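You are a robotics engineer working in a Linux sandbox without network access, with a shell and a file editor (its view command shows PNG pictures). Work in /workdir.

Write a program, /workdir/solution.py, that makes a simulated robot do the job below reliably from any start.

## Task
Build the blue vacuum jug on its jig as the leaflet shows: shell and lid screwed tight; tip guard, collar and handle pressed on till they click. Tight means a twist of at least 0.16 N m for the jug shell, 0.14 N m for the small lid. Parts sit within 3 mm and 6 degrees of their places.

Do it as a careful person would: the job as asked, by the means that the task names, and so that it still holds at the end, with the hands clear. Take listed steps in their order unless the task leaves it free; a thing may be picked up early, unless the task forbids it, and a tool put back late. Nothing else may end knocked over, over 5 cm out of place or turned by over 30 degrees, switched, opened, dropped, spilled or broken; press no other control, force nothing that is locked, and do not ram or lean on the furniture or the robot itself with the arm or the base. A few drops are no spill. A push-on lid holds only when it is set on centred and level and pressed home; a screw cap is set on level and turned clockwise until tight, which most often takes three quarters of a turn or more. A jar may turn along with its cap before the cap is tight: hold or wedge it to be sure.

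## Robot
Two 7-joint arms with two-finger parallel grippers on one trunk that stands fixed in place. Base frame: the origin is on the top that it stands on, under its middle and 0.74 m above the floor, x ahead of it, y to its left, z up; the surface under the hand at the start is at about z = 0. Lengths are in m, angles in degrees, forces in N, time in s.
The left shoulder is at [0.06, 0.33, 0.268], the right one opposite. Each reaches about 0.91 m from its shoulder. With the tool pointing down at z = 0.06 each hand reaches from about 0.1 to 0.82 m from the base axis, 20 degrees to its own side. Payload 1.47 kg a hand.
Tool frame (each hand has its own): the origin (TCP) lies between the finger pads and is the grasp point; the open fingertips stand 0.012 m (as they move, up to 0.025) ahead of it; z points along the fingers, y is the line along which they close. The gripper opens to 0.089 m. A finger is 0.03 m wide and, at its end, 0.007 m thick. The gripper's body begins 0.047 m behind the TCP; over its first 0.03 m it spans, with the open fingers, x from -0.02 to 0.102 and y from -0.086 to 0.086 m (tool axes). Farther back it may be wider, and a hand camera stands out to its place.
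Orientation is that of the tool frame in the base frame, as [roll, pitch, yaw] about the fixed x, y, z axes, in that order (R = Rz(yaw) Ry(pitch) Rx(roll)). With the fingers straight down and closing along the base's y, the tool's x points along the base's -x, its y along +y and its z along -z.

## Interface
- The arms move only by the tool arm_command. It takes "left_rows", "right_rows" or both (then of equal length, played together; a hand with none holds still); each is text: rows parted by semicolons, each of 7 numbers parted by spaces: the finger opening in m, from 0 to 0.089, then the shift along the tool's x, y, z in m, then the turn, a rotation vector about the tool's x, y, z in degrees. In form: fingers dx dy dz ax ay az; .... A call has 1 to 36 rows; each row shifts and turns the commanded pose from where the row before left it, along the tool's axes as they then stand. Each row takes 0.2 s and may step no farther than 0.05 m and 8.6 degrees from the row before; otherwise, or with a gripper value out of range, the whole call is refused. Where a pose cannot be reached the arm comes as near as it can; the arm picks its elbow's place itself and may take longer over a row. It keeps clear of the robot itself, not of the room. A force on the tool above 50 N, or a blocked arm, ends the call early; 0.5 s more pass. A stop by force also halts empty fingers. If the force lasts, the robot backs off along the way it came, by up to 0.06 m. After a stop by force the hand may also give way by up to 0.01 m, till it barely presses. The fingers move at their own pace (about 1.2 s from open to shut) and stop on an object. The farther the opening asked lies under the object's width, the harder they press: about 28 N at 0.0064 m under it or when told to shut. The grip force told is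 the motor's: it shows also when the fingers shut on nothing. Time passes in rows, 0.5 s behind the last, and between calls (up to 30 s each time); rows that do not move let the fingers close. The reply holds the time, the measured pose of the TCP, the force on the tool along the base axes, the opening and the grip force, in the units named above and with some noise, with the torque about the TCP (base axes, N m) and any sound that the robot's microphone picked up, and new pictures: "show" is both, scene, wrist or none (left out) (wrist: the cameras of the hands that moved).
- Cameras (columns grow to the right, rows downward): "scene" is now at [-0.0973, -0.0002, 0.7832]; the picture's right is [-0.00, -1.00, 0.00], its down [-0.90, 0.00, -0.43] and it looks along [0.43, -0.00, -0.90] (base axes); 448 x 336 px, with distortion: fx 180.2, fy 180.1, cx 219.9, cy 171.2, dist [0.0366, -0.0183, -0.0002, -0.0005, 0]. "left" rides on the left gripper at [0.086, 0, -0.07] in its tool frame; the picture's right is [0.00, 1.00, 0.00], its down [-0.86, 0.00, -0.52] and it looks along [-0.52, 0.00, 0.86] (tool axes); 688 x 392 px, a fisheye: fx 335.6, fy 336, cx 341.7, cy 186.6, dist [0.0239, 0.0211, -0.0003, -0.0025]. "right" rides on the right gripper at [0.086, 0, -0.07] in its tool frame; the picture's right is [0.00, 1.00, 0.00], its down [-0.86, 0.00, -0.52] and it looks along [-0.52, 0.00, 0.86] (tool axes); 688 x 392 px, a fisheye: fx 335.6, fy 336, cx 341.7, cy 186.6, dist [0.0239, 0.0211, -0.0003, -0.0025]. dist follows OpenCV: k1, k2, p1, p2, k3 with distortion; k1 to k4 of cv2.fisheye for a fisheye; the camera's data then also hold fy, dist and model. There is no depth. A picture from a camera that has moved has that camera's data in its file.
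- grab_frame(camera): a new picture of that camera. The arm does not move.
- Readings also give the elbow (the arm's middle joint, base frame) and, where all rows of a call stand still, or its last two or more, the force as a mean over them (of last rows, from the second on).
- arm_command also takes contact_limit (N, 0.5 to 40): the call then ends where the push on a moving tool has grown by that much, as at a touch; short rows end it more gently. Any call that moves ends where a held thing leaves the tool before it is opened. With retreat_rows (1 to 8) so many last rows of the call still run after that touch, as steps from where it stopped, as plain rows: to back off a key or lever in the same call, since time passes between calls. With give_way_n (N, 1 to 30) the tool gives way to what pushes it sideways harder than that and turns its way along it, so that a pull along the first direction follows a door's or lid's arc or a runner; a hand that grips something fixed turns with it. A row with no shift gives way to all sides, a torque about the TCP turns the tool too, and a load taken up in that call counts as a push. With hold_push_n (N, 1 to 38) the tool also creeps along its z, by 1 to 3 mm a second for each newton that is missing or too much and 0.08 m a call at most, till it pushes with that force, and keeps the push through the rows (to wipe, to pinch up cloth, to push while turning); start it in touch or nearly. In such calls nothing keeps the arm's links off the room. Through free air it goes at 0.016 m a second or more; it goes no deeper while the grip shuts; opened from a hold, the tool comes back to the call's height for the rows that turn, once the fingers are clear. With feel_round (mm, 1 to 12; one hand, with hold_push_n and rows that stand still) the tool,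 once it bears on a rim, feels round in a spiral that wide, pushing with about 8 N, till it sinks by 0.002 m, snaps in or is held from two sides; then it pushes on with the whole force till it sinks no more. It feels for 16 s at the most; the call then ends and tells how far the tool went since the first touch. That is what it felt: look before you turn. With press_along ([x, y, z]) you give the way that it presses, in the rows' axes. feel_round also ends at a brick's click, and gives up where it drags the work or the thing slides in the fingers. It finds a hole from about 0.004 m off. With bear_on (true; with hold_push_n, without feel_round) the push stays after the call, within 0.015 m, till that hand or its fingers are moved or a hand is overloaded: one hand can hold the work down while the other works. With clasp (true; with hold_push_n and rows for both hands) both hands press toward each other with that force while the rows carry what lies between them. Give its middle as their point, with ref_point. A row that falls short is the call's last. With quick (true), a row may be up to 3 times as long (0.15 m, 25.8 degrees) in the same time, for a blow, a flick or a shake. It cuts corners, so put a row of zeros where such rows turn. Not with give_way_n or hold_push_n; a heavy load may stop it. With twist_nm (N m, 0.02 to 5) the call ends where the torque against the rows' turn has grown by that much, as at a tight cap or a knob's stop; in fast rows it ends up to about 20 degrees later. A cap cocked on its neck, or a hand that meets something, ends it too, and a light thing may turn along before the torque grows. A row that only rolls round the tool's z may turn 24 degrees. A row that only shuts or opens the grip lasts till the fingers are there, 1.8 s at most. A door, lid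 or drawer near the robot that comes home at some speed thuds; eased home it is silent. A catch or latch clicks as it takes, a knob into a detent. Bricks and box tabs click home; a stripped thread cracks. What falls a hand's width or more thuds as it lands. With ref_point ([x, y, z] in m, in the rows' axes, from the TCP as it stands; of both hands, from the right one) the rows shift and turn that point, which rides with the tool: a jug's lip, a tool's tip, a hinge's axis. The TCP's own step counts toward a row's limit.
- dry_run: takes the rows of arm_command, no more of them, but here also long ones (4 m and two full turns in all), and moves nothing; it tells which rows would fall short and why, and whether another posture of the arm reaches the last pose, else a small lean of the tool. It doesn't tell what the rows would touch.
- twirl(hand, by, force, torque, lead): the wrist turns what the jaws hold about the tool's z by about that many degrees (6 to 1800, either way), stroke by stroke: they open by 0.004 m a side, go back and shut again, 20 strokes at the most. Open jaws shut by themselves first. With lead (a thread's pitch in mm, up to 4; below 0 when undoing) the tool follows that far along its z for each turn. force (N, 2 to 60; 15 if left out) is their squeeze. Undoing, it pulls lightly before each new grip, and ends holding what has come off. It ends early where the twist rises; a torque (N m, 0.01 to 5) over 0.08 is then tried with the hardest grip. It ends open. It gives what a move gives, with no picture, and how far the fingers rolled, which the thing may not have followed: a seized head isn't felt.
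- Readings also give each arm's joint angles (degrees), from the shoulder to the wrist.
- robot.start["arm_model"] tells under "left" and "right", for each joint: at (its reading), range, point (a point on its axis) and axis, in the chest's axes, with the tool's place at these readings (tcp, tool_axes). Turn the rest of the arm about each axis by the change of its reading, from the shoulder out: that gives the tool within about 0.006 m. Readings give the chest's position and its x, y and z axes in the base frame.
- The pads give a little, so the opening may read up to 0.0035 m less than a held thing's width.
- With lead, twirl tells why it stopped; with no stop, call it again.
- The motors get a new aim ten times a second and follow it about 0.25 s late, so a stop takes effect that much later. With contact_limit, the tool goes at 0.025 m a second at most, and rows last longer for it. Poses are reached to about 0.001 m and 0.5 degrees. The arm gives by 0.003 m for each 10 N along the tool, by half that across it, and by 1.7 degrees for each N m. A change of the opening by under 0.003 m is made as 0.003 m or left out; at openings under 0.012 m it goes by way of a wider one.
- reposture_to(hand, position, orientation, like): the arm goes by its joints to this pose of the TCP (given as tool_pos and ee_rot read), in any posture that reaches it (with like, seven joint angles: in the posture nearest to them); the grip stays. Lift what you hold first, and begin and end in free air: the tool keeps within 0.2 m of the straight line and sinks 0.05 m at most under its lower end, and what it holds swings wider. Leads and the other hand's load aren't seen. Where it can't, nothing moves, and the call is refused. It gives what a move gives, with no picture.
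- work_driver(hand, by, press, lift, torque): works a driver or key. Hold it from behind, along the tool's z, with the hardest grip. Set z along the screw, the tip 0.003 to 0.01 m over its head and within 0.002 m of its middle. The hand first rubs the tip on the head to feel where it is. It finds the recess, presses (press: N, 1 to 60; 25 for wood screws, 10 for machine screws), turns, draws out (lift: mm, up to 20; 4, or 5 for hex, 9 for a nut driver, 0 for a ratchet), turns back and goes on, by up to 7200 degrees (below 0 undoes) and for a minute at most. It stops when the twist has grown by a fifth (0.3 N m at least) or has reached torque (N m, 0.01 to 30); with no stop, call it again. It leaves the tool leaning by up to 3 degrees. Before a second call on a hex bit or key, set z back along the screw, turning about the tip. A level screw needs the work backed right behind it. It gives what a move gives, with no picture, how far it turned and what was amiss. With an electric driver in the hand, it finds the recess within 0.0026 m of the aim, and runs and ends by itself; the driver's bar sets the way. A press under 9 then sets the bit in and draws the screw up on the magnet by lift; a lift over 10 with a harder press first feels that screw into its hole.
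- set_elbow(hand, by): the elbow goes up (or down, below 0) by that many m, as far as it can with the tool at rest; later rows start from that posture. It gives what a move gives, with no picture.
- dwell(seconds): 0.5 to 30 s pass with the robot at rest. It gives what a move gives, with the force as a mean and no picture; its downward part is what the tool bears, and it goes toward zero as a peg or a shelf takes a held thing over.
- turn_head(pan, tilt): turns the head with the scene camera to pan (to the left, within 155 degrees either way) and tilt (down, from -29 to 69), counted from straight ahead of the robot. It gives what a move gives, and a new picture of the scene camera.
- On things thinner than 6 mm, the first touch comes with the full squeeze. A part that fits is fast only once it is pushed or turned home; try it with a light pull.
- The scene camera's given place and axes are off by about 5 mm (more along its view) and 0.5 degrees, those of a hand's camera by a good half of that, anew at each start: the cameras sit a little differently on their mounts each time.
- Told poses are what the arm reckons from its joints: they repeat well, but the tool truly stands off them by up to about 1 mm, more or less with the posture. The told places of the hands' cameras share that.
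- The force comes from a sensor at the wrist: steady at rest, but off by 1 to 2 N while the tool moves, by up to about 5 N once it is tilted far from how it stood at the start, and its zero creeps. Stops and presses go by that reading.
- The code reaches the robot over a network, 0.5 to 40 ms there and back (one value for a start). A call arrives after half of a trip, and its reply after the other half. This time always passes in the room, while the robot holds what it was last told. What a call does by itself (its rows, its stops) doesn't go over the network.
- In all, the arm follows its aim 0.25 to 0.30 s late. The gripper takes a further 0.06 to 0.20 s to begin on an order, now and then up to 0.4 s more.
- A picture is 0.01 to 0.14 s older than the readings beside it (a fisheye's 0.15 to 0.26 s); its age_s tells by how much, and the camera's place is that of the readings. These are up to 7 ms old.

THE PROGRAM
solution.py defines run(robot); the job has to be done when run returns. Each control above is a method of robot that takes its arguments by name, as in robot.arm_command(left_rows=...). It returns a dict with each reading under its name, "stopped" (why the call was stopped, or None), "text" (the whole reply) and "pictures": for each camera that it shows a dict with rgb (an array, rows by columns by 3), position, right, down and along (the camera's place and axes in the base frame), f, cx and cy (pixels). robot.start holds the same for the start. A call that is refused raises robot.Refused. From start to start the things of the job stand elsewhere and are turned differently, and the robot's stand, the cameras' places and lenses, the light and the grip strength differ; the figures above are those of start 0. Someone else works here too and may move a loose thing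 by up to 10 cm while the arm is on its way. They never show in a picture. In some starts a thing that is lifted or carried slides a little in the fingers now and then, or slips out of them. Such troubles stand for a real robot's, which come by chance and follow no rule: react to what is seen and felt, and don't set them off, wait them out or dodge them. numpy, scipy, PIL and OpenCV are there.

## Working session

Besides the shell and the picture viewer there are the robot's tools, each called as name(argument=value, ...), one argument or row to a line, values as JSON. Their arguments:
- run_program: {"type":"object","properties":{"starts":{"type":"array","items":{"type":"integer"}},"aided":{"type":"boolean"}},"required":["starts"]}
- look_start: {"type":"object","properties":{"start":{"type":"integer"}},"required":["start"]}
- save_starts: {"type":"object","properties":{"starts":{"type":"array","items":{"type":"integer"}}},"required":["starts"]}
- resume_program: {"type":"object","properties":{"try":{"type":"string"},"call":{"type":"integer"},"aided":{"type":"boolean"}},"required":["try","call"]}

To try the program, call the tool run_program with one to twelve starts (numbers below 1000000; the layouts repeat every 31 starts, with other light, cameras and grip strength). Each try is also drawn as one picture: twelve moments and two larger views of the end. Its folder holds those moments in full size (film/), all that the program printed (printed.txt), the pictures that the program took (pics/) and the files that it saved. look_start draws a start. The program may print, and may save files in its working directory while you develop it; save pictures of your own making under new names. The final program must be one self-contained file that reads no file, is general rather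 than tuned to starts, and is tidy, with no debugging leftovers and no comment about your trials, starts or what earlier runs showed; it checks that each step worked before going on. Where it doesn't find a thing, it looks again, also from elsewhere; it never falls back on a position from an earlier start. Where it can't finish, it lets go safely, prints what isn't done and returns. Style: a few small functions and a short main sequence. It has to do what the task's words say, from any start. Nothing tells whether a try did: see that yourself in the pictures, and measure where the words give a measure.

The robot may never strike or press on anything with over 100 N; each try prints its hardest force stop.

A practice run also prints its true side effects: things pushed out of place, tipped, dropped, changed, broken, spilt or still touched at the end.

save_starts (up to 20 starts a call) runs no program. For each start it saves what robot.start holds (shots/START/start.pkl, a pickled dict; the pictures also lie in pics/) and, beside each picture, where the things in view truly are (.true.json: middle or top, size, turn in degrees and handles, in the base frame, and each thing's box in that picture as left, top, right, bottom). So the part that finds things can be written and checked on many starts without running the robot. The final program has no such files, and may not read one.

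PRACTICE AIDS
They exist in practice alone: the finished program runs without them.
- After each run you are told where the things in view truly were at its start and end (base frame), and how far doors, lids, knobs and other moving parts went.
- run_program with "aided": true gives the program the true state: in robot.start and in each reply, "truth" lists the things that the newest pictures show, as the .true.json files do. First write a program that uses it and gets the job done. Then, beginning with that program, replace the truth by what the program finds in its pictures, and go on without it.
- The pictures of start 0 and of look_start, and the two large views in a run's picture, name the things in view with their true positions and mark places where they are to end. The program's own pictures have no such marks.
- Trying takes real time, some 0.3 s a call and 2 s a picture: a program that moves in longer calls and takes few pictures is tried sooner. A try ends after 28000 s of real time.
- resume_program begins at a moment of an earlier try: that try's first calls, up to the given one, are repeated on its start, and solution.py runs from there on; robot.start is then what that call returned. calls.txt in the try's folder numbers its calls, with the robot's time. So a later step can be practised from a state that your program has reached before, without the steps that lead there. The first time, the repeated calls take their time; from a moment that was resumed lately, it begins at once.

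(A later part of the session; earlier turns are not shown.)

```bash
cd /workdir && cat src/4_arms.py src/5_cell.py
```

```text
# ---------------------------------------------------------------- arms

CAMERA = Pose([0.086, 0, -0.07], turn("y", -31) @ turn("z", 90))
COLUMN = Shape([(0, 0), (68, 0), (80, 35), (80, 100), (62, 135), (62, 320), (0, 320)], rims=[(62, 320)])
PADS = 18
POSTURES = np.array([[-0.7 * swing, -10, swing, 130, 0, 55, 0] for swing in (0, -30, 30, -60, 60)], float)


def finger_reach(opening):
    """How far the fingertips stand ahead of the TCP; the jaws swing on 55 mm links."""
    return math.sqrt(0.055 ** 2 - (opening / 2 - 0.009) ** 2) - 0.030


def hand_balls(opening):
    """Balls (x, y, z, radius; tool frame) that cover the hand, those of the pads first."""
    tip, half = finger_reach(opening), opening / 2
    balls = [(x, s * (half + r), tip - back, r) for s in (-1, 1) for x in (-0.011, 0, 0.011)
             for back, r in ((0.004, 0.004), (0.016, 0.006), (0.030, 0.007))]
    for s in (-1, 1):
        balls += [(0, s * (half + 0.014), tip - 0.047, 0.014), (0, s * (half + 0.030), tip - 0.070, 0.013)]
        balls += [(x, s * 0.042, -0.059, 0.013) for x in (-0.015, 0.015)]
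        balls += [(0, s * 0.022, z, 0.034) for z in (-0.080, -0.120)]
    balls += [(-0.04, 0, -0.098, 0.026), (0.055, 0, -0.105, 0.015), (0.088, 0, -0.080, 0.024)]
    balls += [(0, 0, z, 0.046) for z in (-0.170, -0.215, -0.255)]
    return np.array(balls)


def hand_shape(opening):
    """The fingers and the hand's body, as far as they stand in the camera's way."""
    tip, half = finger_reach(opening) / MM, opening / 2 / MM
    finger = [(16, half + 0.5, half + 9, tip - 45, tip + 1), (13, half + 4, half + 18, tip - 60, tip - 7),
              (17, max(half - 14, 0), half + 42, -75, tip - 42), (36, 0, 57, -150, -45)]
    return Shape(blocks=[[(-x, x), sorted((s * inner, s * outer)), (back, front)]
                         for x, inner, outer, back, front in finger for s in (-1, 1)])


@dataclass
class Load:
    """A part in the hand, how it is held, and its pose in the tool frame."""
    part: Thing
    hold: "Hold"
    pose: Pose
    sighting: Sighting = None

    @property
    def balls(self):
        points = np.vstack(self.part.shape.hulls)
        points = self.pose.apply(points[np.linspace(0, len(points) - 1, 60).astype(int)])
        return np.column_stack([points, np.full(len(points), 2 * MM)])


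class Chain:
    """Kinematics of one arm, for many postures at a time (joint angles in degrees)."""

    def __init__(self, model, chest):
        self.zero, self.range = np.array(model["at"]), np.array(model["range"])
        self.points = np.array(model["point"] + [model["tcp"]]) + chest
        self.axes = np.array(model["axis"]) / norm(model["axis"])[:, None]
        self.tool = np.array(model["tool_axes"]).T

    def forward(self, q):
        """Tool places and axes, and the joints' places and axes."""
        R, p = np.tile(np.eye(3), (len(q), 1, 1)), np.tile(self.points[0], (len(q), 1))
        places, axes = [], []
        for i, angle in enumerate(np.radians(q - self.zero).T[..., None, None]):
            places.append(p)
            axes.append(R @ self.axes[i])
            cross = np.cross(np.eye(3), self.axes[i])
            R = R @ (np.eye(3) + np.sin(angle) * cross + (1 - np.cos(angle)) * (cross @ cross))
            p = p + R @ (self.points[i + 1] - self.points[i])
        return p, R @ self.tool, np.stack(places, 1), np.stack(axes, 1)

    def solve(self, poses, seeds, steps=25):
        """Postures near the seeds that reach the poses, and which of them do. Joint 3 stays as seeded."""
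        goal_p, goal_R = np.array([g.p for g in poses]), np.array([g.R for g in poses])
        q = np.array(seeds, float)
        for _ in range(steps):
            p, R, places, axes = self.forward(q)
            error = np.hstack([goal_p - p, 0.3 * Rotation.from_matrix(goal_R @ R.transpose(0, 2, 1)).as_rotvec()])
            J = np.concatenate([np.cross(axes, p[:, None] - places), 0.3 * axes], 2)
            J[:, 2] = 0
            step = (J @ np.linalg.solve(J.transpose(0, 2, 1) @ J + 1e-4 * np.eye(6), error[..., None]))[..., 0]
            q += np.degrees(step) * np.minimum(1, 0.6 / (abs(step).max(1, keepdims=True) + 1e-9))
            q[:, ::2] = wrap(q[:, ::2])
        return q, (norm(error) < 0.5 * MM) & (self.slack(q) > 1)

    def slack(self, q):
        return np.minimum(q - self.range[:, 0], self.range[:, 1] - q).min(1)

    def balls(self, q, hand):
        """Centres of balls that cover hand, wrist, forearm, elbow and upper arm, and their radii."""
        p, R, places, axes = self.forward(q)
        shoulder, elbow, wrist = places[:, 1], places[:, 3], places[:, 4]
        along = np.sign(((elbow - wrist) * axes[:, 4]).sum(1, keepdims=True)) * axes[:, 4]
        links = [wrist + k * along for k in (0, 0.08, 0.16, 0.24)]
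        links += [elbow + k * axes[:, 3] for k in (-0.07, 0, 0.07)]
        links += [shoulder + k * (places[:, 2] - shoulder) for k in (0.65, 0.35)]
        centres = np.concatenate([p[:, None] + hand[:, :3] @ R.transpose(0, 2, 1), np.stack(links, 1)], 1)
        return centres, np.append(hand[:, 3], [0.062] * len(links))


class Arm:
    """One arm: its readings, its camera, straight moves of the tool and planned moves by the joints."""

    def __init__(self, cell, side):
        self.cell, self.side = cell, side
        self.chain = Chain(cell.robot.start["arm_model"][side], cell.robot.start["chest position"])
        self.shoulder = self.chain.points[0]
        self.outward = 1 if side == "left" else -1
        self.opening = OPEN
        self.aimed = self.pose
        self.mount = Pose()
        self.load = None

    def reading(self, name):
        return self.cell.readings[f"{self.side}_{name}"]

    @property
    def pose(self):
        return Pose(self.reading("tool_pos"), turn("xyz", self.reading("ee_rot")))

    @property
    def joints(self):
        return np.array(self.reading("joint angles"))

    @property
    def width(self):
        return self.reading("grip_width")

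    @property
    def load_pose(self):
        return self.pose @ self.load.pose

    def follow(self, poses, **options):
        """Lead the tool through the poses, one row for each. Rows count from the commanded pose, `aimed`."""
        steps = [a.inverse() @ b for a, b in zip([self.aimed, *poses], poses)]
        rows = [(self.opening, *step.p, *Rotation.from_matrix(step.R).as_rotvec(degrees=True)) for step in steps]
        text = "; ".join(" ".join(f"{value:.6f}" for value in row) for row in rows)
        reply = self.cell.call("arm_command", **{f"{self.side}_rows": text}, **options)
        way, self.aimed = poses[-1].p - self.aimed.p, poses[-1]
        if "on the row's line" in reply["text"]:
            self.aimed = self.aimed.shifted(way * (way @ (self.pose.p - self.aimed.p)) / max(way @ way, 1e-12))
        elif "hold_push_n" in options and not reply["stopped"]:
            self.aimed = Pose(self.pose.p, self.aimed.R)
        elif reply["stopped"] or norm(self.pose.p - self.aimed.p) > 0.005:
            self.aimed = self.pose
            why = reply["stopped"] or "it fell short"
            if "twist_nm" not in options or "left the tool" in why or "its limit" in why:
                raise Trouble(f"the {self.side} hand did not get there ({why})")
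        return reply

    def wait(self, rows=1, **options):
        return self.follow([self.aimed] * rows, **options)

    def fingers(self, opening):
        self.opening = float(np.clip(opening, 0, OPEN))
        self.wait(2)

    def move(self, goal, step=0.02, **options):
        """Move the tool along a straight line; tells whether a touch ended the move."""
        now = self.aimed
        by = np.append(goal.p - now.p, Rotation.from_matrix(goal.R @ now.R.T).as_rotvec(degrees=True))
        count = int(np.clip(math.ceil(max(norm(by[:3]) / step, norm(by[3:]) / 6)), 1, 36))
        return bool(self.follow([nudged(now, by * (k + 1) / count) for k in range(count)], **options)["stopped"])

    def rise(self, height, step=0.02, **options):
        return self.move(self.aimed.shifted(height * UP), step, **options)

    def push(self, force, over=None):
        """Push along the fingers with that force, giving way to the sides. The arm bends under it, so it is led
        back `over` the place where it began."""
        goal = self.aimed if over is None else Pose([*over[:2], self.aimed.p[2]], self.aimed.R)
        self.follow([goal] * 8, hold_push_n=force, give_way_n=1)

    def twist(self, about, degrees, rate=6, **options):
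        """Turn the tool clockwise about the vertical through a point; tells whether a torque ended the turn."""
        count = math.ceil(abs(degrees) / rate)
        poses = [self.aimed.spun(-degrees * (k + 1) / count, about) for k in range(count)]
        return bool(self.follow(poses, **options)["stopped"])

    def settle(self, goal, point=(0, 0, 0)):
        """Move to the goal, and correct what the arm's sag and coarse steps leave over at a point of the tool frame."""
        self.move(goal)
        miss = goal.apply(point) - self.pose.apply(point)
        if abs(miss).max() > 0.65 * MM:
            self.move(goal.shifted(miss * (abs(miss) > 0.65 * MM)))

    def grasp(self, load, pose):
        """Shut the fingers on a part that lies at `pose`; they centre it between them."""
        self.fingers(load.hold.width - load.hold.squeeze)
        beside = self.pose.inverse().apply((pose @ load.pose.inverse()).p) * [1, 0, 1]
        self.load = Load(load.part, load.hold, load.pose.shifted(beside))
        self.check_grip()

    def holds(self):
        """Whether the fingers stand and press as they should on the part that they took."""
        if not self.load:
            return False
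        if self.reading("gripper_force") < 1:
            self.wait(3)
        hold = self.load.hold
        return -min(0.0035, 0.8 * hold.squeeze) < self.width - hold.width < 0.003 and self.reading("gripper_force") > 1

    def check_grip(self):
        if not self.holds():
            raise Trouble(f"the fingers stand at {self.width / MM:.1f} mm, not at {self.load.hold.width / MM:.1f}")

    def release(self):
        opening, self.load = self.load.hold.width + 0.009, None
        self.fingers(opening)

    def look(self, blinds=()):
        picture = self.wait(show="wrist")["pictures"][self.side]
        return View(picture, self.mount, [hand_shape(self.width).at(self.pose), *blinds])

    def room(self, q, solids, opening=None, load=None):
        """For each posture, the least gap to the solids, the bench and the robot itself."""
        hand = hand_balls(self.width if opening is None else opening)
        bare = len(hand)
        hand = np.vstack([hand, (load or self.load).balls]) if load or self.load else hand
        centres, radii = self.chain.balls(q, hand)
        gaps = np.min([solid(centres) for solid in solids], 0) - radii
        above = (centres[..., 2] - radii)[:, :bare]
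        above[:, :PADS] += np.where(above[:, :PADS] > -2 * MM, 1, 0)
        column = COLUMN.distance(centres[:, :len(hand) + 2] - self.shoulder * [1, 1, 0]) - radii[:len(hand) + 2]
        other = self.cell.other(self)
        others, other_radii = other.chain.balls(other.joints[None], hand_balls(OPEN)[PADS:])
        between = (norm(centres[:, PADS:, None] - others[0]) - radii[PADS:, None] - other_radii).min((1, 2))
        beside = (cylinder(Pose(other.shoulder), 0.085, -0.3, 0.05)(centres) - radii).min(1)
        return np.min([gaps.min(1), above.min(1), column.min(1), between - 0.03, beside - 0.01], 0)

    def options(self, ways, solids, opening=None, load=None):
        """Rank the postures in which the arm can go each way (a list of tool poses) without a touch.

        Returns (cost, index of the way, posture at its first pose), the cheapest first."""
        index = np.repeat(np.arange(len(ways)), len(POSTURES))
        wrists = np.array([way[0].p - 0.25 * way[0].R[:, 2] for way in ways])[index] - self.shoulder
        q = np.tile(POSTURES, (len(ways), 1))
        q[:, 0] -= self.outward * np.degrees(np.arctan2(wrists[:, 1], wrists[:, 0]))
        cost, first = abs(q[:, 2]) / 60, None
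        for k in range(len(ways[0])):
            before = q
            q, good = self.chain.solve([ways[i][k] for i in index], q, steps=12 if k else 35)
            gap = self.room(q, solids, opening, load)
            good &= (gap > 0.002) & (q[:, 1] > -60) & ((k == 0) | (abs(q - before).max(1) < 70))
            cost = cost + (np.maximum(0, 1 - gap / 0.025) ** 2 * 8 + np.maximum(0, 1 - self.chain.slack(q) / 25) * 2
                           + np.maximum(0, 1 - q[:, 3] / 60) * 4 + abs(q[:, 6]) / 200)
            first = (first if k else q)[good]
            q, cost, index = q[good], cost[good], index[good]
            if not len(q):
                return []
        return [(cost[i], index[i], first[i]) for i in np.argsort(cost)]

    def route(self, goal, solids):
        """Postures to pass on a clear way to the posture `goal`, or None."""
        ends, solids = np.array([self.joints, goal]), [*solids, lambda points: points[..., 2]]
        shifts = [(x, y, z) for z in (0.05, 0.12, 0.22)
                  for x, y in ((0, 0), (0.07, 0), (-0.07, 0), (0, 0.07), (0, -0.07))]
        poses = [Pose(p + by, R) for p, R in zip(*self.chain.forward(ends)[:2]) for by in shifts]
        vias, good = self.chain.solve(poses, np.repeat(ends, len(shifts), 0), steps=15)
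        rests = [[pan, lift - 25, 0, 115 - lift, 0, 65 + 2 * lift, ends[:, 6].mean()]
                 for pan in (0, 30, 60) for lift in (-5, 10)]
        nodes = np.vstack([ends, vias[good], rests])
        gaps = self.room(nodes, solids)
        usable = (gaps > 0.015) | (np.arange(len(nodes)) < 2)
        nodes, gaps = nodes[usable], np.minimum(0.02, gaps[usable] - 0.003)
        lengths = norm((nodes[:, None] - nodes) * [1, 1, 1, 1, 0.4, 0.6, 0.2]) + 25
        clear = set()
        while True:
            total, before = dijkstra(lengths, indices=0, return_predecessors=True)
            if total[1] > 1e4:
                return None
            path = [1]
            while path[0]:
                path.insert(0, before[path[0]])
            for a, b in set(zip(path, path[1:])) - clear:
                t = np.linspace(0, 1, 5 + int(abs(nodes[a] - nodes[b]).max() / 2))
                along = np.clip(np.minimum(t, 1 - t) * lengths[a, b] / 60 - 0.3, 0, 1)
                wanted = along * 0.02 + (1 - along) * np.where(t < 0.5, gaps[a], gaps[b])
                if (self.room(nodes[a] + np.outer(t, nodes[b] - nodes[a]), solids) >= wanted).all():
                    clear.add((a, b))
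                else:
                    lengths[a, b] = 1e5
            if clear.issuperset(zip(path, path[1:])):
                return nodes[path[1:]]

    def travel(self, goal, solids):
        """Go by the joints to the posture `goal`; tells whether it got there."""
        path = self.route(goal, solids)
        for q in [] if path is None else path:
            pose = Pose(*(part[0] for part in self.chain.forward(q[None])[:2]))
            try:
                reply = self.cell.call("reposture_to", hand=self.side, position=pose.p.tolist(), like=q.tolist(),
                                       orientation=Rotation.from_matrix(pose.R).as_euler("xyz", degrees=True).tolist())
            except self.cell.robot.Refused:
                return False
            self.aimed = self.pose if reply["stopped"] else pose
            if reply["stopped"]:
                raise Trouble(f"the {self.side} arm was stopped on its way: {reply['stopped']}")
        return path is not None

    def go(self, ways, skip=()):
        """Go to the first pose of the best of the ways that can be reached; returns that way, or None."""
        for _, index, q in self.options(ways, self.cell.solids(skip))[:8]:
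            if self.travel(q, self.cell.solids()):
                return ways[index]
        return None



# ---------------------------------------------------------------- the work cell

SEARCH_ORDER = [LEAFLET, JIG, SHELL, GASKET, RING, STRAINER, LID, COLLAR, CAP, CUSHION, GUARD, STAND, LINER, CUP]
OVERVIEWS = [(0.30, 0.10), (0.30, -0.10), (0.30, 0.38), (0.30, -0.34), (0.47, 0.36), (0.17, 0.12), (0.47, -0.34),
             (0.36, 0.50), (0.17, -0.14), (0.42, 0.0), (0.55, 0.44), (0.55, -0.44), (0.20, 0.48), (0.20, -0.48)]
HEAD_POLE = cylinder(Pose([-0.01, 0, 0]), 0.06, 0, 0.9)
HALF_BENCH = 0.63


class Cell:
    """The robot with its latest readings, and where the things on its bench are known to be."""

    def __init__(self, robot):
        self.robot, self.readings = robot, dict(robot.start)
        self.arms = [Arm(self, "left"), Arm(self, "right")]
        self.where, self.last = {}, {}
        self.missing = set(SEARCH_ORDER)
        self.built = []
        self.heard = ""

    def call(self, name, **arguments):
        reply = getattr(self.robot, name)(**arguments)
        self.readings.update(reply)
        self.heard += "".join(line for line in reply["text"].splitlines() if line.startswith("heard"))
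        return reply

    def pick_out(self, thing):
        """The thing is no longer known to be where it was."""
        if thing in self.where:
            self.last[thing] = self.where.pop(thing)
        return self.last.get(thing)

    def other(self, arm):
        return self.arms[arm is self.arms[0]]

    def solids(self, skip=(), where=None):
        """What an arm has to keep clear of. While things are missing, that is all the space they could fill."""
        solids = [thing.solid(pose) for thing, pose in (where or self.where).items() if thing not in skip]
        edge = HALF_BENCH + (self.where[JIG].p[1] if JIG in self.where else -0.1)
        solids += [HEAD_POLE, lambda points: edge - points[..., 1]]
        if self.missing:
            height = (LEAFLET if LEAFLET in self.missing else SHELL).shape.height + 0.01
            solids.append(lambda points: points[..., 2] - height)
        return solids

    def blinds(self, but):
        return [thing.solid(pose) for thing, pose in self.where.items() if thing is not but]

    def park(self, arm):
        rests = [Pose([x, y * arm.outward, 0.36], tool_down(0)) for x, y in ((0.33, 0.36), (0.38, 0.30))]
        if not any(norm(arm.pose.p - rest.p) < 0.01 or arm.go([[rest]]) for rest in rests):
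            raise Trouble(f"the {arm.side} arm finds no way to its rest")

    def overview(self, spot):
        """A picture from above that spot, or None if no hand gets there."""
        arm = self.arms[spot[1] < 0]
        self.park(self.other(arm))
        for lean in (-31, -15, -45):
            tools = [tool_down(yaw, lean) for yaw in (0, 180)]
            if arm.go([[Pose([*spot, 0] - R @ CAMERA.apply(0.45 * UP), R)] for R in tools]):
                return arm.look()
        return None

    def search(self, things, least=2):
        """Look from above one spot after another, the nearest to their last places first, till the things are found."""
        things = [STAND if thing is HANDLE else thing for thing in things]
        for thing in things + [HANDLE] * (STAND in things):
            self.pick_out(thing)
        self.missing |= set(things)
        last, views = self.last.get(things[0]), []
        for spot in sorted(OVERVIEWS, key=lambda spot: norm(last.p[:2] - spot) if len(things) == 1 else 0):
            view = self.overview(spot)
            if view:
                views.append(view)
                for thing in self.where:
                    self.mark(thing, [view])
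            if view and len(views) >= least and self.identify(things, views):
                break
        for arm in self.arms:
            self.park(arm)
        if self.missing & set(things):
            raise Trouble("not found: " + ", ".join(thing.name for thing in things if thing in self.missing))

    def mark(self, thing, views):
        for view in views:
            if thing is LEAFLET:
                view.blinds.append(thing.solid(self.where[thing]))
            elif thing is not CUP:
                view.claim(thing.shape, self.where[thing])

    def identify(self, things, views):
        """Enter those of the missing things that the views show; tells whether that was all of them."""
        for thing in [thing for thing in SEARCH_ORDER if thing in things and thing in self.missing]:
            hints = [Pose(self.where[LINER].p * [1, 1, 0])] if thing is CUP and LINER in self.where else []
            pose = find(thing, views, hints)
            if pose:
                self.where[thing] = pose
                self.missing.remove(thing)
                self.mark(thing, views)
            if pose and thing is STAND:
                self.where[HANDLE] = pose.shifted(-3.8 * MM * pose.R[:, 0])
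        return self.missing.isdisjoint(things)

    def study_jig(self, arm, stations):
        """Pictures of the jig from the stations, each given as a heading and a height of the tool."""
        self.park(self.other(arm))
        jig, views = self.where[JIG], []
        for yaw, height in stations:
            yaw += heading(jig.p - arm.shoulder)
            for up in (0, 0.03, 0.08):
                if arm.go([[Pose(jig.p + (height + up) * UP, tool_down(yaw + d))] for d in (0, -20, 20)]):
                    views.append(arm.look(self.blinds(JIG)))
                    break
        return views

    def get_ready(self):
        """Find all things, and find out how each hand's camera sits on its mount."""
        for arm in self.arms:
            arm.rise(0.38 - arm.pose.p[2])
        self.search([LEAFLET, JIG])
        views = {arm: self.study_jig(arm, [(-45, 0.2), (135, 0.2)]) for arm in self.arms}
        for arm in self.arms:
            arm.mount, self.where[JIG] = calibrate(views[arm], self.where[JIG])
        self.search([thing for thing in SEARCH_ORDER if thing is not JIG], least=4)
        for arm in self.arms:
            views[arm] += self.study_jig(arm, [(90, 0.075), (-90, 0.075)])
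            arm.mount, self.where[JIG] = calibrate(views[arm], self.where[JIG])
        self.park(self.arms[1])
```

```bash
cd /workdir && cat src/6_steps.py
```

```text
# ---------------------------------------------------------------- the leaflet's steps

TIGHT = 0.32


@dataclass(eq=False)
class Hold:
    """A way to grip a part, in its own frame: the fingertips go down to `tips`, where it is `width` wide."""
    tips: float
    width: float
    squeeze: float = 0.007
    along: float = 0.0
    aside: float = 0.0
    yaws: tuple = range(0, 360, 20)
    leans: tuple = (0, 20, -20, 35, -35, -50)

    @property
    def opening(self):
        return min(OPEN, self.width + 0.013)

    def tool(self, yaw, lean, aside=0.0):
        """The tool's pose on the part. A leaning pad holds it near its lowest corner."""
        R = tool_down(yaw, lean)
        corner = 0.015 * np.sign(lean) * R[:, 0]
        beyond = (corner + 0.012 * R[:, 2]) * [1, 1, 0] * (0.6 if abs(lean) < 40 else 1)
        place = [self.along, 0, self.tips] + aside * R[:, 1] + beyond
        return Pose(place - corner - finger_reach(self.width) * R[:, 2], R)

    def loads(self, part, leans):
        hand = hand_balls(self.width)[PADS:]
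        tools = [self.tool(*way) for way in itertools.product(self.yaws, leans, {self.aside, -self.aside})]
        return [Load(part, self, tool.inverse()) for tool in tools
                if (part.shape.distance(tool.apply(hand[:, :3])) > hand[:, 3]).all()]


@dataclass(eq=False)
class Step:
    """How a part goes on. Its underside is clear of the jug above `clear`, first bears on it at `touch` and ends at
    `home`. It is lined up with `base`, held with one of the `leans` and made fast by `fasten`. `spare` is a second
    hold, good only for moving it about the bench."""
    part: Thing
    hold: Hold
    clear: float
    touch: float
    home: float
    base: Thing
    fasten: object = None
    leans: tuple = (0,)
    beside: float = 0.0
    headings: tuple = range(0, 360, 30)
    spare: Hold = None
    pushed_by: tuple = (0.0, 0.0)

    def seats(self, jig):
        return [jig @ Pose([0, self.beside, self.home], turn("z", yaw)) for yaw in self.headings]


def drop_onto_hexagon(arm, step, seat):
    """Turn the cap under a light push till its socket takes the jig's hexagon."""
    for _ in range(2):
        if arm.load_pose.p[2] > step.home + 2.5 * MM:
            arm.twist(seat.p, 66, rate=3, hold_push_n=5, twist_nm=0.12)
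            arm.push(1)
    if arm.load_pose.p[2] > step.home + 2.5 * MM:
        raise Trouble("it does not drop onto the hexagon")


def rock_over_neck(arm, step, seat):
    """A thin ring swings between the pads where it catches, so it is led down over the rim in a zigzag."""
    centre, across = arm.aimed, 1.5 * MM * arm.aimed.R[:, 0]
    zigzag = [centre.shifted(across * (-1) ** k - (k + down) * MM * UP) for k in range(8) for down in (0, 0, 1, 1)]
    arm.follow(zigzag + [centre.shifted(-8 * MM * UP)])
    if lower(arm, seat, 0.001) > 0.003:
        raise Trouble("it sticks on the neck")


def clicks(arm, forces, sink):
    """Push harder and harder till there is a click, or till the hand has sunk that far without one."""
    start, eased = arm.pose.p, [1]
    for force in forces:
        if "snap" not in arm.cell.heard and arm.pose.p[2] > start[2] - sink:
            arm.push(force, start)
            eased.insert(0, force)
    for force in eased[2::2] + [1]:
        arm.push(force, start)
    return "snap" in arm.cell.heard


def touch_top(arm, step, seat):
    """Let go of the part and set the fingertips on its top."""
    opening, along = step.pushed_by
    top = Pose(seat.apply([along, 0, step.part.shape.height + finger_reach(opening)]), tool_down(arm.pose.yaw))
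    arm.release()
    arm.rise(top.p[2] + 0.016 - arm.pose.p[2], step=0.006)
    arm.fingers(opening)
    arm.settle(top.shifted(0.014 * UP))
    arm.rise(-0.015, step=0.004, contact_limit=4)
    return top


def press_top(arm, step, seat):
    touch_top(arm, step, seat)
    if not clicks(arm, (12, 19, 26, 32, 38), 0.005):
        raise Trouble("it does not click")


def press(arm, step, seat):
    """Push the part home in the grip. Where it slides in the fingers instead, push on its top."""
    if not clicks(arm, (12, 18, 24, 30, 36), 0.003):
        press_top(arm, step, seat)


def tamp(arm, step, seat):
    """A soft ring slides in the light grip where it catches, so it is pushed down from above."""
    arm.rise(step.home - arm.load_pose.p[2], step=0.002)
    touch_top(arm, step, seat)
    arm.push(10)
    arm.push(1)


def screw(arm, step, seat):
    """Turn it clockwise by half turns till it is tight, then ease the jug back to the middle of the jig's play."""
    for _ in range(7):
        slack = arm.reading("moment")[2]
        stiff = arm.twist(seat.p, np.clip(110 - arm.joints[6], 12, 180), hold_push_n=5, twist_nm=0.1)
        while stiff and abs(arm.reading("moment")[2] - slack) < TIGHT and arm.joints[6] < 150:
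            arm.twist(seat.p, 2, hold_push_n=5)
        if abs(arm.reading("moment")[2] - slack) >= TIGHT:
            if arm.load_pose.p[2] > step.home + 2 * MM:
                raise Trouble("it is stiff before it is down")
            arm.wait(5, hold_push_n=1)
            arm.move(arm.aimed.spun(7, seat.p).shifted(1.5 * MM * UP))
            return
        arm.push(1)
        regrip(arm, step, seat)
    raise Trouble("it does not get tight")


def regrip(arm, step, seat):
    """Let go, turn the hand back by half a turn above the part, and grip it again."""
    pose = Pose([*seat.p[:2], arm.load_pose.p[2]], turn("z", arm.load_pose.yaw))
    load = Load(step.part, step.hold, step.hold.tool(arm.pose.yaw + 180 - pose.yaw, 0).inverse())
    arm.release()
    arm.rise(0.024)
    arm.twist(arm.aimed.p, -180, rate=15)
    arm.settle(pose @ load.pose.inverse())
    arm.grasp(load, pose)


BESIDE_LUGS = (-40, -20, 0, 20, 40, 140, 160, 180, 200, 220)
NECK_LEANS = (0, 20, -20, 45, -45, 70, -70, 90, -90)
STEPS = [
    Step(CAP, Hold(0.0125, 0.0796), 0.018, 0.017, 0.012, JIG, drop_onto_hexagon),
    Step(GUARD, Hold(0.004, 0.0148), 0.032, 0.023, 0.0225, CAP, press),
    Step(CUSHION, Hold(0.003, 0.0348, squeeze=0.0018), 0.034, 0.0335, 0.022, CAP, tamp, pushed_by=(0.019, 0)),
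    Step(LINER, Hold(0.122, 0.038, leans=NECK_LEANS), 0.034, 0.026, 0.026, CAP, leans=NECK_LEANS,
         spare=Hold(0.040, 0.0696, leans=(90, -90, 75, -75))),
    Step(GASKET, Hold(0.005, 0.008, squeeze=0.005, aside=0.0175, leans=(20, -20, 35, -35)), 0.162, 0.154, 0.1535, LINER,
         leans=(20, -20)),
    Step(SHELL, Hold(0.124, 0.0508, leans=NECK_LEANS), 0.165, 0.029, 0.024, JIG, screw,
         spare=Hold(0.082, 0.083, leans=(90, -90))),
    Step(RING, Hold(0, 0.0608), 0.165, 0.164, 0.144, SHELL, rock_over_neck),
    Step(COLLAR, Hold(0.018, 0.058, yaws=BESIDE_LUGS), 0.165, 0.150, 0.149, SHELL, press, headings=[-90], pushed_by=(0.046, 0)),
    Step(HANDLE, Hold(0.1055, 0.0149, along=0.010, yaws=(0, 180), leans=(0,)), 0.081, 0.068, 0.068, COLLAR, press_top,
         beside=0.0572, headings=[-90], pushed_by=(0, 0.017)),
    Step(STRAINER, Hold(0.037, 0.041), 0.185, 0.1465, 0.129, COLLAR),
    Step(LID, Hold(0.017, 0.059, yaws=BESIDE_LUGS), 0.185, 0.1763, 0.1723, COLLAR, screw, headings=[-90]),
]


# ---------------------------------------------------------------- planning

def taking(tool):
    return [tool.backed(0.06), tool, tool.shifted(0.06 * UP)]


def seating(cell, step, load):
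    """Ways to bring the load onto the jug: from above, to the first touch, and on through a first turn."""
    ways = []
    for seat in step.seats(cell.where[JIG]):
        above, down = (seat.shifted((z - step.home) * UP) @ load.pose.inverse() for z in (step.clear + 0.04, step.touch))
        ways.append([above, down] + [down.spun(-a, seat.p) for a in (25, 50, 75) if step.part in (CAP, SHELL, LID)])
    return ways


def putting(spots, load):
    """Ways to set the load down on one of the spots, turned any way."""
    return [taking(spot.spun(yaw, load.part.middle(spot)) @ load.pose.inverse())[::-1]
            for spot in spots for yaw in range(0, 360, 360 if load.part is HANDLE else 30)]


def plans(cell, loads, onward, skip=(), where=None, count=5):
    """(arm, load, posture) for the best ways to take a part such that one of the ways `onward(load)` is open."""
    part, hold = loads[0].part, loads[0].hold
    tools = [(where or cell.where)[part] @ load.pose.inverse() for load in loads]
    loads, ways = [load for load, tool in zip(loads, tools) if tool.tilt > 115], [taking(t) for t in tools if t.tilt > 115]
    near = cell.solids([part, STAND] if part is HANDLE else [part], where)
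    picks = [(cost, arm, index, q) for arm in cell.arms if ways for cost, index, q in arm.options(ways, near, hold.opening)]
    found, tried = [], set()
    for cost, arm, index, q in sorted(picks, key=lambda pick: pick[0]):
        if (arm, index) in tried or len(found) == count or len(tried) == 40:
            continue
        tried.add((arm, index))
        rest = arm.options(onward(loads[index]), cell.solids([part, *skip], where), hold.opening, loads[index])
        if rest and arm.route(q, cell.solids((), where)) is not None:
            found.append((cost + rest[0][0] - loads[index].pose.tilt / 30, arm, loads[index], q))
    return [plan[1:] for plan in sorted(found, key=lambda plan: plan[0])]


def seat_plans(cell, step, count=5, lying_at=None):
    """Plans to take the part straight to the jug, for when all steps before it are done."""
    before = {earlier.part: earlier.seats(cell.where[JIG])[0] for earlier in STEPS[:STEPS.index(step)]}
    where = {**cell.where, **before, step.part: lying_at or cell.where[step.part]}
    return plans(cell, step.hold.loads(step.part, step.leans), lambda load: seating(cell, step, load), [JIG, *before],
                 where, count)


def free_places(cell, part):
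    """Places on the bench, first those where the hand has the most room."""
    places = bench_grid([(0.16, 0.5), (-0.5, 0.55)], 0, 0.02).reshape(-1, 3)
    solids = cell.solids([part]) + [cylinder(cell.where[JIG], 0.09, 0, 0.2)]
    solids += [cylinder(Pose(arm.shoulder), 0.11, -0.3, 0) for arm in cell.arms]
    room = np.min([solid(places) for solid in solids], 0)
    scores = np.minimum(room, 0.14) - 0.08 * norm(places - cell.where[JIG].p)
    scores[room < part.shape.radius + 0.02] = -1
    while scores.max() > -1:
        place = places[scores.argmax()]
        scores[norm(places - place) < 0.10] = -1
        yield place


def goals(cell, step, upright):
    """Poses in which to set a part down, upright or lying. The liner stands safely in its cup alone."""
    part = step.part
    if upright and part is LINER:
        return [cell.where[CUP].shifted(4.5 * MM * UP)]
    if part is HANDLE:
        return [cell.last[HANDLE]] if HANDLE in cell.last else []
    rest = Pose() if upright else part.tumbled[0][0]
    spots = (Pose(place - part.middle(rest) * [1, 1, 0]) @ rest for place in free_places(cell, part))
    return list(itertools.islice((spot for spot in spots if not upright or seat_plans(cell, step, 1, spot)), 5))


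def restage_plans(cell, step):
    """Plans to move a part to a better place, upright if that can be done, else lying, and the poses to aim for."""
    lies = cell.where[step.part].tilt > 45
    for hold, upright in [(step.hold, True), (step.hold, False), (step.spare, False)][:3 if lies else 1]:
        spots = goals(cell, step, upright)
        found = spots and hold and plans(cell, hold.loads(step.part, hold.leans), lambda load: putting(spots, load),
                                         [CUP] * (upright and step.part is LINER))
        if found:
            return found, spots
    return [], []
```

```bash
cd /workdir && cat src/7_work.py; cat dev/harness.py dev/wrapper.py dev/res.sh dev/lg.sh dev/lc.sh build.sh
```

```text
# ---------------------------------------------------------------- handling

def close_look(cell, arm, part, reach, spins=None):
    """Bring the part's pose up to date from a picture; tells whether it is still there."""
    view = arm.look(cell.blinds(part))
    pose = view.locate(part, cell.where[part], reach, spins)
    if part is LINER and pose.tilt < 45:
        pose = view.fit(part.shape, pose, np.array([MM, MM, 2 * MM, 1, 1, 0]))
    if not view.agreement(part.shape, pose) > 0.6 * part.plain:
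        return False
    on_bench = part is not LINER and abs(pose.p[2]) < 0.003
    cell.where[part] = Pose(pose.p * [1, 1, 0], pose.R) if on_bench else pose
    return True


def take(cell, choices):
    """Go to a part by the first of the plans that works, and lift it. Returns the arm, or None if the part has moved."""
    for arm, load, q in choices:
        arm.fingers(load.hold.opening)
        if arm.travel(q, cell.solids()):
            break
        cell.park(arm)
    else:
        raise Trouble("no arm gets to it")
    part, grip = load.part, load.pose.inverse()
    planned = cell.where[part] @ grip
    if not close_look(cell, arm, part, 0.010, NEARLY if part is HANDLE else None):
        cell.search([part])
        return None
    tool = cell.where[part] @ grip
    if norm(tool.p - planned.p) > 0.012 or (planned.inverse() @ tool).angle > 12:
        cell.park(arm)
        return None
    arm.move(tool.backed(0.055))
    if arm.move(tool.backed(0.003), step=0.01, contact_limit=8):
        raise Trouble("the fingers met something beside it")
    arm.settle(tool)
    if not close_look(cell, arm, part, 0.003, [0]):
        raise Trouble("it is not between the fingers")
    arm.settle(cell.where[part] @ grip)
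    arm.grasp(load, cell.pick_out(part))
    arm.load.sighting = Sighting(arm.look(cell.blinds(part)), part.shape, arm.load_pose)
    arm.rise(0.016, step=0.004)
    arm.rise(0.044, step=0.011)
    arm.check_grip()
    return arm


def refit_load(arm, view):
    """See whether the part has slid down or swung between the pads since it was taken, and how far."""
    edges, tool = arm.load.sighting, arm.pose
    pads = tool.backed(0.006 - finger_reach(arm.width))
    swung = [pads @ Pose(R=turn("y", angle)) @ pads.inverse() @ arm.load_pose for angle in range(-24, 25)]
    drops = np.array([drop * MM / 2 * down for drop in range(-4, 25) for down in (tool.R[:, 2], -UP)])
    slid = view.fit(edges, view.slide(edges, swung, drops), np.array([0.3 * MM, 0.1 * MM, MM, 0.1, 1, 0.1]), pads)
    shares = [view.agreement(edges, pose, 0.1) for pose in (arm.load_pose, slid)]
    if not max(shares) > 0.35:
        raise Trouble("it is not seen in the hand")
    if shares[1] > shares[0] + 0.12:
        arm.load.pose = tool.inverse() @ slid


def aim(arm, pose):
    """The tool's pose that brings the part in the hand to that pose."""
    return pose @ arm.load.pose.inverse()


def lower(arm, pose, depth):
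    """Lower the load gently, to `depth` under that pose at most; returns how far above the pose it came to bear."""
    height = math.inf
    while 0.003 < arm.load_pose.p[2] - pose.p[2] < height - 0.001 or height == math.inf:
        height = arm.load_pose.p[2] - pose.p[2]
        arm.rise(-height - depth, step=0.003, contact_limit=4)
    arm.check_grip()
    return arm.load_pose.p[2] - pose.p[2]


def lower_in(arm, pose, depth):
    """Lower the load to that pose; where it bears too high, lift it and try again a little aside."""
    above, heights = arm.aimed, []
    for aside in sorted(square(0.002, MM), key=norm)[:21]:
        if heights:
            arm.rise(above.p[2] - arm.aimed.p[2])
            arm.move(above.shifted(aside))
        heights.append(lower(arm, pose, depth))
        if heights[-1] < max(0.0045, max(heights) - 0.005):
            return
    raise Trouble(f"it stays {min(heights) / MM:.0f} mm too high")


def let_go(arm):
    if arm.load:
        arm.release()
    arm.move(arm.aimed.backed(0.012), step=0.004)
    arm.move(arm.aimed.backed(0.045))


def put_down(cell, arm, spots):
    part = arm.load.part
    way = arm.go(putting(spots, arm.load), {LINER: [CUP], HANDLE: [STAND]}.get(part, []))
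    if not way:
        raise Trouble("there is no way to a free place")
    spot = way[1] @ arm.load.pose
    refit_load(arm, arm.look())
    arm.settle(aim(arm, spot.shifted(0.04 * UP)), arm.load.pose.p)
    arm.rise(-0.025, step=0.01, contact_limit=6)
    (lower_in if part is HANDLE else lower)(arm, spot, 0.003)
    let_go(arm)
    cell.where[part] = spot


def restage(cell, step):
    """Move a part to a better place on the bench; tells whether there was a way to."""
    choices, spots = restage_plans(cell, step)
    arm = choices and take(cell, choices)
    if arm:
        print(f"moving the {step.part.name} to a free place")
        put_down(cell, arm, spots)
        cell.park(arm)
    return bool(choices)


def line_up(cell, arm, step, seat):
    """The seat, corrected by where a picture shows the part that it is on."""
    view = arm.look()
    refit_load(arm, view)
    view.blinds += [step.part.solid(arm.load_pose), *cell.blinds(step.base)]
    known = cell.where[step.base]
    seen = view.fit(step.base.shape, view.locate(step.base, known, 0.003, [0]),
                    np.array([MM, MM, 0, 0, 0, 0]))
    if not view.agreement(step.base.shape, seen, 0.15) > 0.8 * step.base.plain:
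        seen = known
    top = step.base.shape.height * UP
    return Pose([*(seen.apply(top) + step.beside * cell.where[JIG].R[:, 1])[:2], seat.p[2]], seat.R)


def put_on(cell, arm, step):
    way = arm.go(seating(cell, step, arm.load), [JIG, *cell.built])
    if not way:
        raise Trouble("there is no way to the jig")
    seat = (way[1] @ arm.load.pose).shifted((step.home - step.touch) * UP)
    arm.check_grip()
    for height in [step.clear + 0.015] + [step.touch + 0.012] * (step.part is SHELL):
        if arm.move(aim(arm, seat.shifted((height - step.home) * UP)), step=0.01, contact_limit=6):
            raise Trouble("it meets something on its way down")
        seat = line_up(cell, arm, step, seat)
        arm.settle(aim(arm, seat.shifted((height - step.home - 0.008) * UP)), arm.load.pose.p)
    cell.heard = ""
    touch = seat.shifted((step.touch - step.home) * UP)
    lower_in(arm, touch, 0 if step.part is RING else step.touch - step.home + 0.001)
    if step.fasten:
        step.fasten(arm, step, seat)
    let_go(arm)
    cell.where[step.part] = seat
    return seat


def inspect(cell, arm, step, seat):
    """Check by a picture that the part sits where it should."""
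    part, view = step.part, arm.look(cell.blinds(step.part))
    keyed = len(part.headings) > 1
    pose = view.locate(part, seat, 0.003, part.headings if part is LID else NEARLY if keyed else [0])
    pose = view.fit(part.shape, pose, np.array([MM, MM, MM, 1, 1, 2 * keyed]))
    share = view.agreement(part.shape, pose, 0.15)
    if not share > 0.8 * part.plain:
        raise Trouble("it is not seen in its place")
    cell.where[part] = Pose([*pose.p[:2], seat.p[2]], pose.R) if part is LINER else seat
    off = seat.inverse() @ pose
    if norm(part.middle(pose) - part.middle(seat)) > 0.003 or off.tilt > 5 or abs(off.yaw) > 6:
        raise Trouble(f"it sits {norm(part.middle(pose) - part.middle(seat)) / MM:.1f} mm and {off.angle:.0f} degrees off")


def make_room(cell, step):
    """Move the parts that would be out of reach at their turn, while they can still be reached."""
    for later in STEPS[STEPS.index(step) + 1:]:
        for _ in range(3):
            if seat_plans(cell, later, 1) or not restage(cell, later):
                break


def fetch(cell, step):
    for _ in range(6):
        choices = seat_plans(cell, step)
        arm = choices and take(cell, choices)
        if arm:
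            return arm
        if not choices and not restage(cell, step):
            raise Trouble("no arm can reach it")
    raise Trouble("it does not stay where it is")


def clear_hand(cell, arm):
    """Get a hand empty and out of the way after a trouble. Returns the part that has to be looked for, if any."""
    part = arm.load and arm.load.part
    if arm.holds():
        step = next(step for step in STEPS if step.part is part)
        arm.rise(max(0.03, step.clear + 0.02 - arm.load_pose.p[2]), step=0.01, contact_limit=10)
        put_down(cell, arm, goals(cell, step, upright=True))
        part = None
    elif arm.load or arm.pose.p[2] < 0.3:
        let_go(arm)
    cell.park(arm)
    return part


def install(cell, step):
    for _ in range(4):
        try:
            make_room(cell, step)
            arm = fetch(cell, step)
            inspect(cell, arm, step, put_on(cell, arm, step))
            cell.built.append(step.part)
            cell.park(arm)
            return
        except Trouble as trouble:
            print(f"{step.part.name}: {trouble}")
        lost = [clear_hand(cell, arm) for arm in sorted(cell.arms, key=lambda arm: not arm.load)]
        cell.search([lost[0] or step.part])
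    raise Trouble(f"the {step.part.name} does not go on")


def run(robot):
    cell = Cell(robot)
    try:
        cell.get_ready()
        for step in STEPS:
            install(cell, step)
    except Trouble as trouble:
        print(f"giving up: {trouble}")
    left = [step.part.name for step in STEPS if step.part not in cell.built]
    print("not done: " + ", ".join(left) if left else "the jug is built")
"""dev wrapper: logs calls, keeps pictures and states"""
import sys,os,pickle,time,traceback,functools
sys.path.insert(0,'/workdir/dev')
import jug
from jug import *
np.set_printoptions(precision=4,suppress=True,linewidth=200)
T0=time.time(); N=[0]; PICS=[]; TRUTH={}
NM={CAP:'small base cap',GUARD:'tip guard',CUSHION:'rubber cushion',LINER:'glass liner',GASKET:'neck gasket',SHELL:'jug shell',RING:'trim ring',COLLAR:'spout collar',STRAINER:'short strainer',LID:'small lid',HANDLE:'jug handle'}
ALL={t.name:t for t in [*SEARCH_ORDER,HANDLE]}
def log(*a): print(f'{N[0]:3d} {time.time()-T0:4.0f}s',*a,file=open('log.txt','a'))
jug.print=lambda *a: (log('PRINT',*a),print(*a))
def fmt(p): return 'None' if p is None else f'{(p.p*1000).round(1)} t{p.tilt:.1f} y{p.yaw:.1f}'
def vs(th,p):
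    t=TRUTH.get(NM.get(th))
    if t is None or p is None: return ''
    c=np.array(t['centre']); m=th.middle(p)
    if th is HANDLE: m=p.apply([0,0,0.0645])
    return f"| err {((m-c)*1000).round(1)} truth t{t['tilt']} y{t['yaw']}"
_call=Cell.call
def call(s,name,**kw):
    try: r=_call(s,name,**kw)
    except s.robot.Refused as e: log('   REFUSED',name,kw.get('position'),np.round(kw.get('like',0)),e); raise
    N[0]+=1
    h=kw.get('hand') or ('left' if 'left_rows' in kw else 'right')
    extra=[l for l in r['text'].split('\n') if not l.startswith(('t:','left','right','chest','head','stops so'))]
    rows=kw.get(h+'_rows','')
    log('   .',name[:3],h[0],rows.count(';')+1,{k:v for k,v in kw.items() if not k.endswith('rows') and k not in('like','position','orientation','hand')} or '',r.get('t'),r.get(h+'_tool_pos'),r.get(h+'_ee_rot'),'q7',r[h+'_joint angles'][6],'F',r.get(h+'_force'),'M',r.get(h+'_moment'),'w',r.get(h+'_grip_width'),r.get(h+'_gripper_force'),extra or '')
    if r.get('pictures'):
        TRUTH.clear(); TRUTH.update({t['name']:t for t in r.get('truth') or []})
        p=dict(r['pictures'][h]); p['rgb']=cv2.imencode('.png',p['rgb'])[1]; a=s.arms[h=='right']
        os.makedirs('looks',exist_ok=True)
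        pickle.dump(dict(pic=p,truth=dict(TRUTH),side=h,width=a.width,tool=a.pose,mount=a.mount,where={k.name:v for k,v in s.where.items()},load=a.load and (a.load.part.name,a.load.pose,a.load.sighting),by=sys._getframe(4).f_code.co_name),open(f'looks/{N[0]:04d}.pkl','wb'))
    return r
Cell.call=call
SHARES=[]
_ag=View.agreement
def ag(s,*a,**k):
    r=_ag(s,*a,**k); SHARES.append(round(float(r),2)); return r
View.agreement=ag
def wrap_(owner,name,after):
    f=getattr(owner,name)
    @functools.wraps(f)
    def g(*a,**k):
        SHARES.clear(); t=time.time()
        try: r=f(*a,**k)
        except Trouble as e: log(name,'TROUBLE',e,SHARES[-4:]); raise
        log(name,after(r,*a,**k)); return r
    setattr(owner,name,g)
wrap_(jug,'find',lambda r,th,v,h=():f'{th.name} n={len(v)} {fmt(r)} {[(round(float(d[0]),2),round(float(d[1]),2)) for d in jug.DEBUG]}' if hasattr(jug,'DEBUG') else f'{th.name} n={len(v)} {fmt(r)}')
wrap_(jug,'calibrate',lambda r,v,j:f'n={len(v)} {fmt(r[0])} jig {fmt(r[1])} {SHARES[-4:]}')
wrap_(jug,'close_look',lambda r,c,a,p,*x:f'{p.name} {r} {SHARES} {fmt(c.where.get(p))} {vs(p,c.where.get(p))}')
_rl=jug.refit_load
def rl(arm,view):
    b=arm.load.pose; SHARES.clear()
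    try: _rl(arm,view)
    finally:
        pt=arm.load.part; log('refit',pt.name,SHARES,'moved',((pt.middle(arm.load.pose)-pt.middle(b))*1000).round(1),Rotation.from_matrix(arm.load.pose.R@b.R.T).as_rotvec(degrees=True).round(1),vs(pt,arm.load_pose))
jug.refit_load=rl
wrap_(jug,'line_up',lambda r,c,a,s,seat:f'{SHARES[-1:]} {fmt(r)} shift {((r.p-seat.p)*1000).round(1)}')
wrap_(jug,'lower',lambda r,a,*x,**k:f'{r*1000:.1f}')
_fit=View.fit; LAST=[None]
def fit(s,*a,**k): LAST[0]=_fit(s,*a,**k); return LAST[0]
View.fit=fit
wrap_(jug,'inspect',lambda r,c,a,s,seat:f'{s.part.name} {SHARES} {fmt(seat.inverse()@LAST[0])} {vs(s.part,LAST[0])}')
wrap_(jug,'restage',lambda r,c,s:f'{s.part.name} {r} {fmt(c.where.get(s.part))}')
_take=jug.take
def take(c,ch):
    a,l,q=ch[0]; log('take',l.part.name,a.side,'lean',round(180-l.pose.tilt),q.round()); return _take(c,ch)
jug.take=take
def state(c): return dict(where={k.name:v for k,v in c.where.items()},built=[t.name for t in c.built],mounts=[a.mount for a in c.arms],n=N[0],model=c.robot.start['arm_model'],chest=c.robot.start['chest position'])
_install=jug.install
def install(c,step):
    log('=== STEP',step.part.name); pickle.dump(state(c),open(f'state_{N[0]}.pkl','wb'))
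    return _install(c,step)
jug.install=install
class RB:
    def __init__(s,robot,S): s._r=robot; s.start={**robot.start,'arm_model':S['model'],'chest position':S['chest']}
    def __getattr__(s,n): return getattr(s._r,n)
def resume(robot,path):
    S=pickle.load(open(path,'rb')); N[0]=S['n']
    def ready(c):
        c.where={ALL[k]:v for k,v in S['where'].items()}; c.built=[ALL[k] for k in S['built']]; c.missing=set()
        for a,m in zip(c.arms,S['mounts']): a.mount=m; a.opening=a.width
    Cell.get_ready=ready; inst=jug.install
    jug.install=lambda c,s: None if s.part in c.built else inst(c,s)
    go(RB(robot,S))
def go(robot):
    try: jug.run(robot)
    except Exception as e: log(traceback.format_exc()); print('EXC',repr(e)[:200])
    log('END')
import sys; sys.path.insert(0,'/workdir/dev')
import harness
def run(robot): harness.go(robot)
#!/bin/sh
# usage: res.sh run call -> writes solution.py that resumes from this state
cat > /workdir/solution.py <<F
import sys; sys.path.insert(0,'/workdir/dev')
import harness
def run(robot): harness.resume(robot,'/workdir/runs/$1/state_$2.pkl')
F
#!/bin/sh
# usage: lg.sh run [from-step-pattern]  -> non-call lines of the log
f=$(ls -d /workdir/runs/$1*|head -1)/log.txt
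grep -v "^ *[0-9]* *[0-9]*s  *\. " $f | grep -v "s find \|^    \|^  File\|calibrate" | cut -c1-${2:-200}
#!/bin/sh
# usage: lc.sh run from to  -> compact log between call numbers
f=$(ls -d /workdir/runs/$1*|head -1)/log.txt
awk -v a=$2 -v b=$3 '$1+0>=a && $1+0<=b && $2 ~ /s$/' $f | sed -E "s/ +[0-9]+s +\. / /; s/'//g; s/contact_limit/cl/; s/hold_push_n/hp/; s/give_way_n/gw/; s/\{show: wrist\}/LOOK/; s/, /,/g; s/stopped in row [0-9]+ \([a-z]+ hand\): //; s/the force on the tool changed.*/TOUCH/; s/; the commanded.*//; s/q7 /q/; s/ +/ /g" | cut -c1-${4:-190}
cat /workdir/src/*.py > /workdir/dev/jug.py
```

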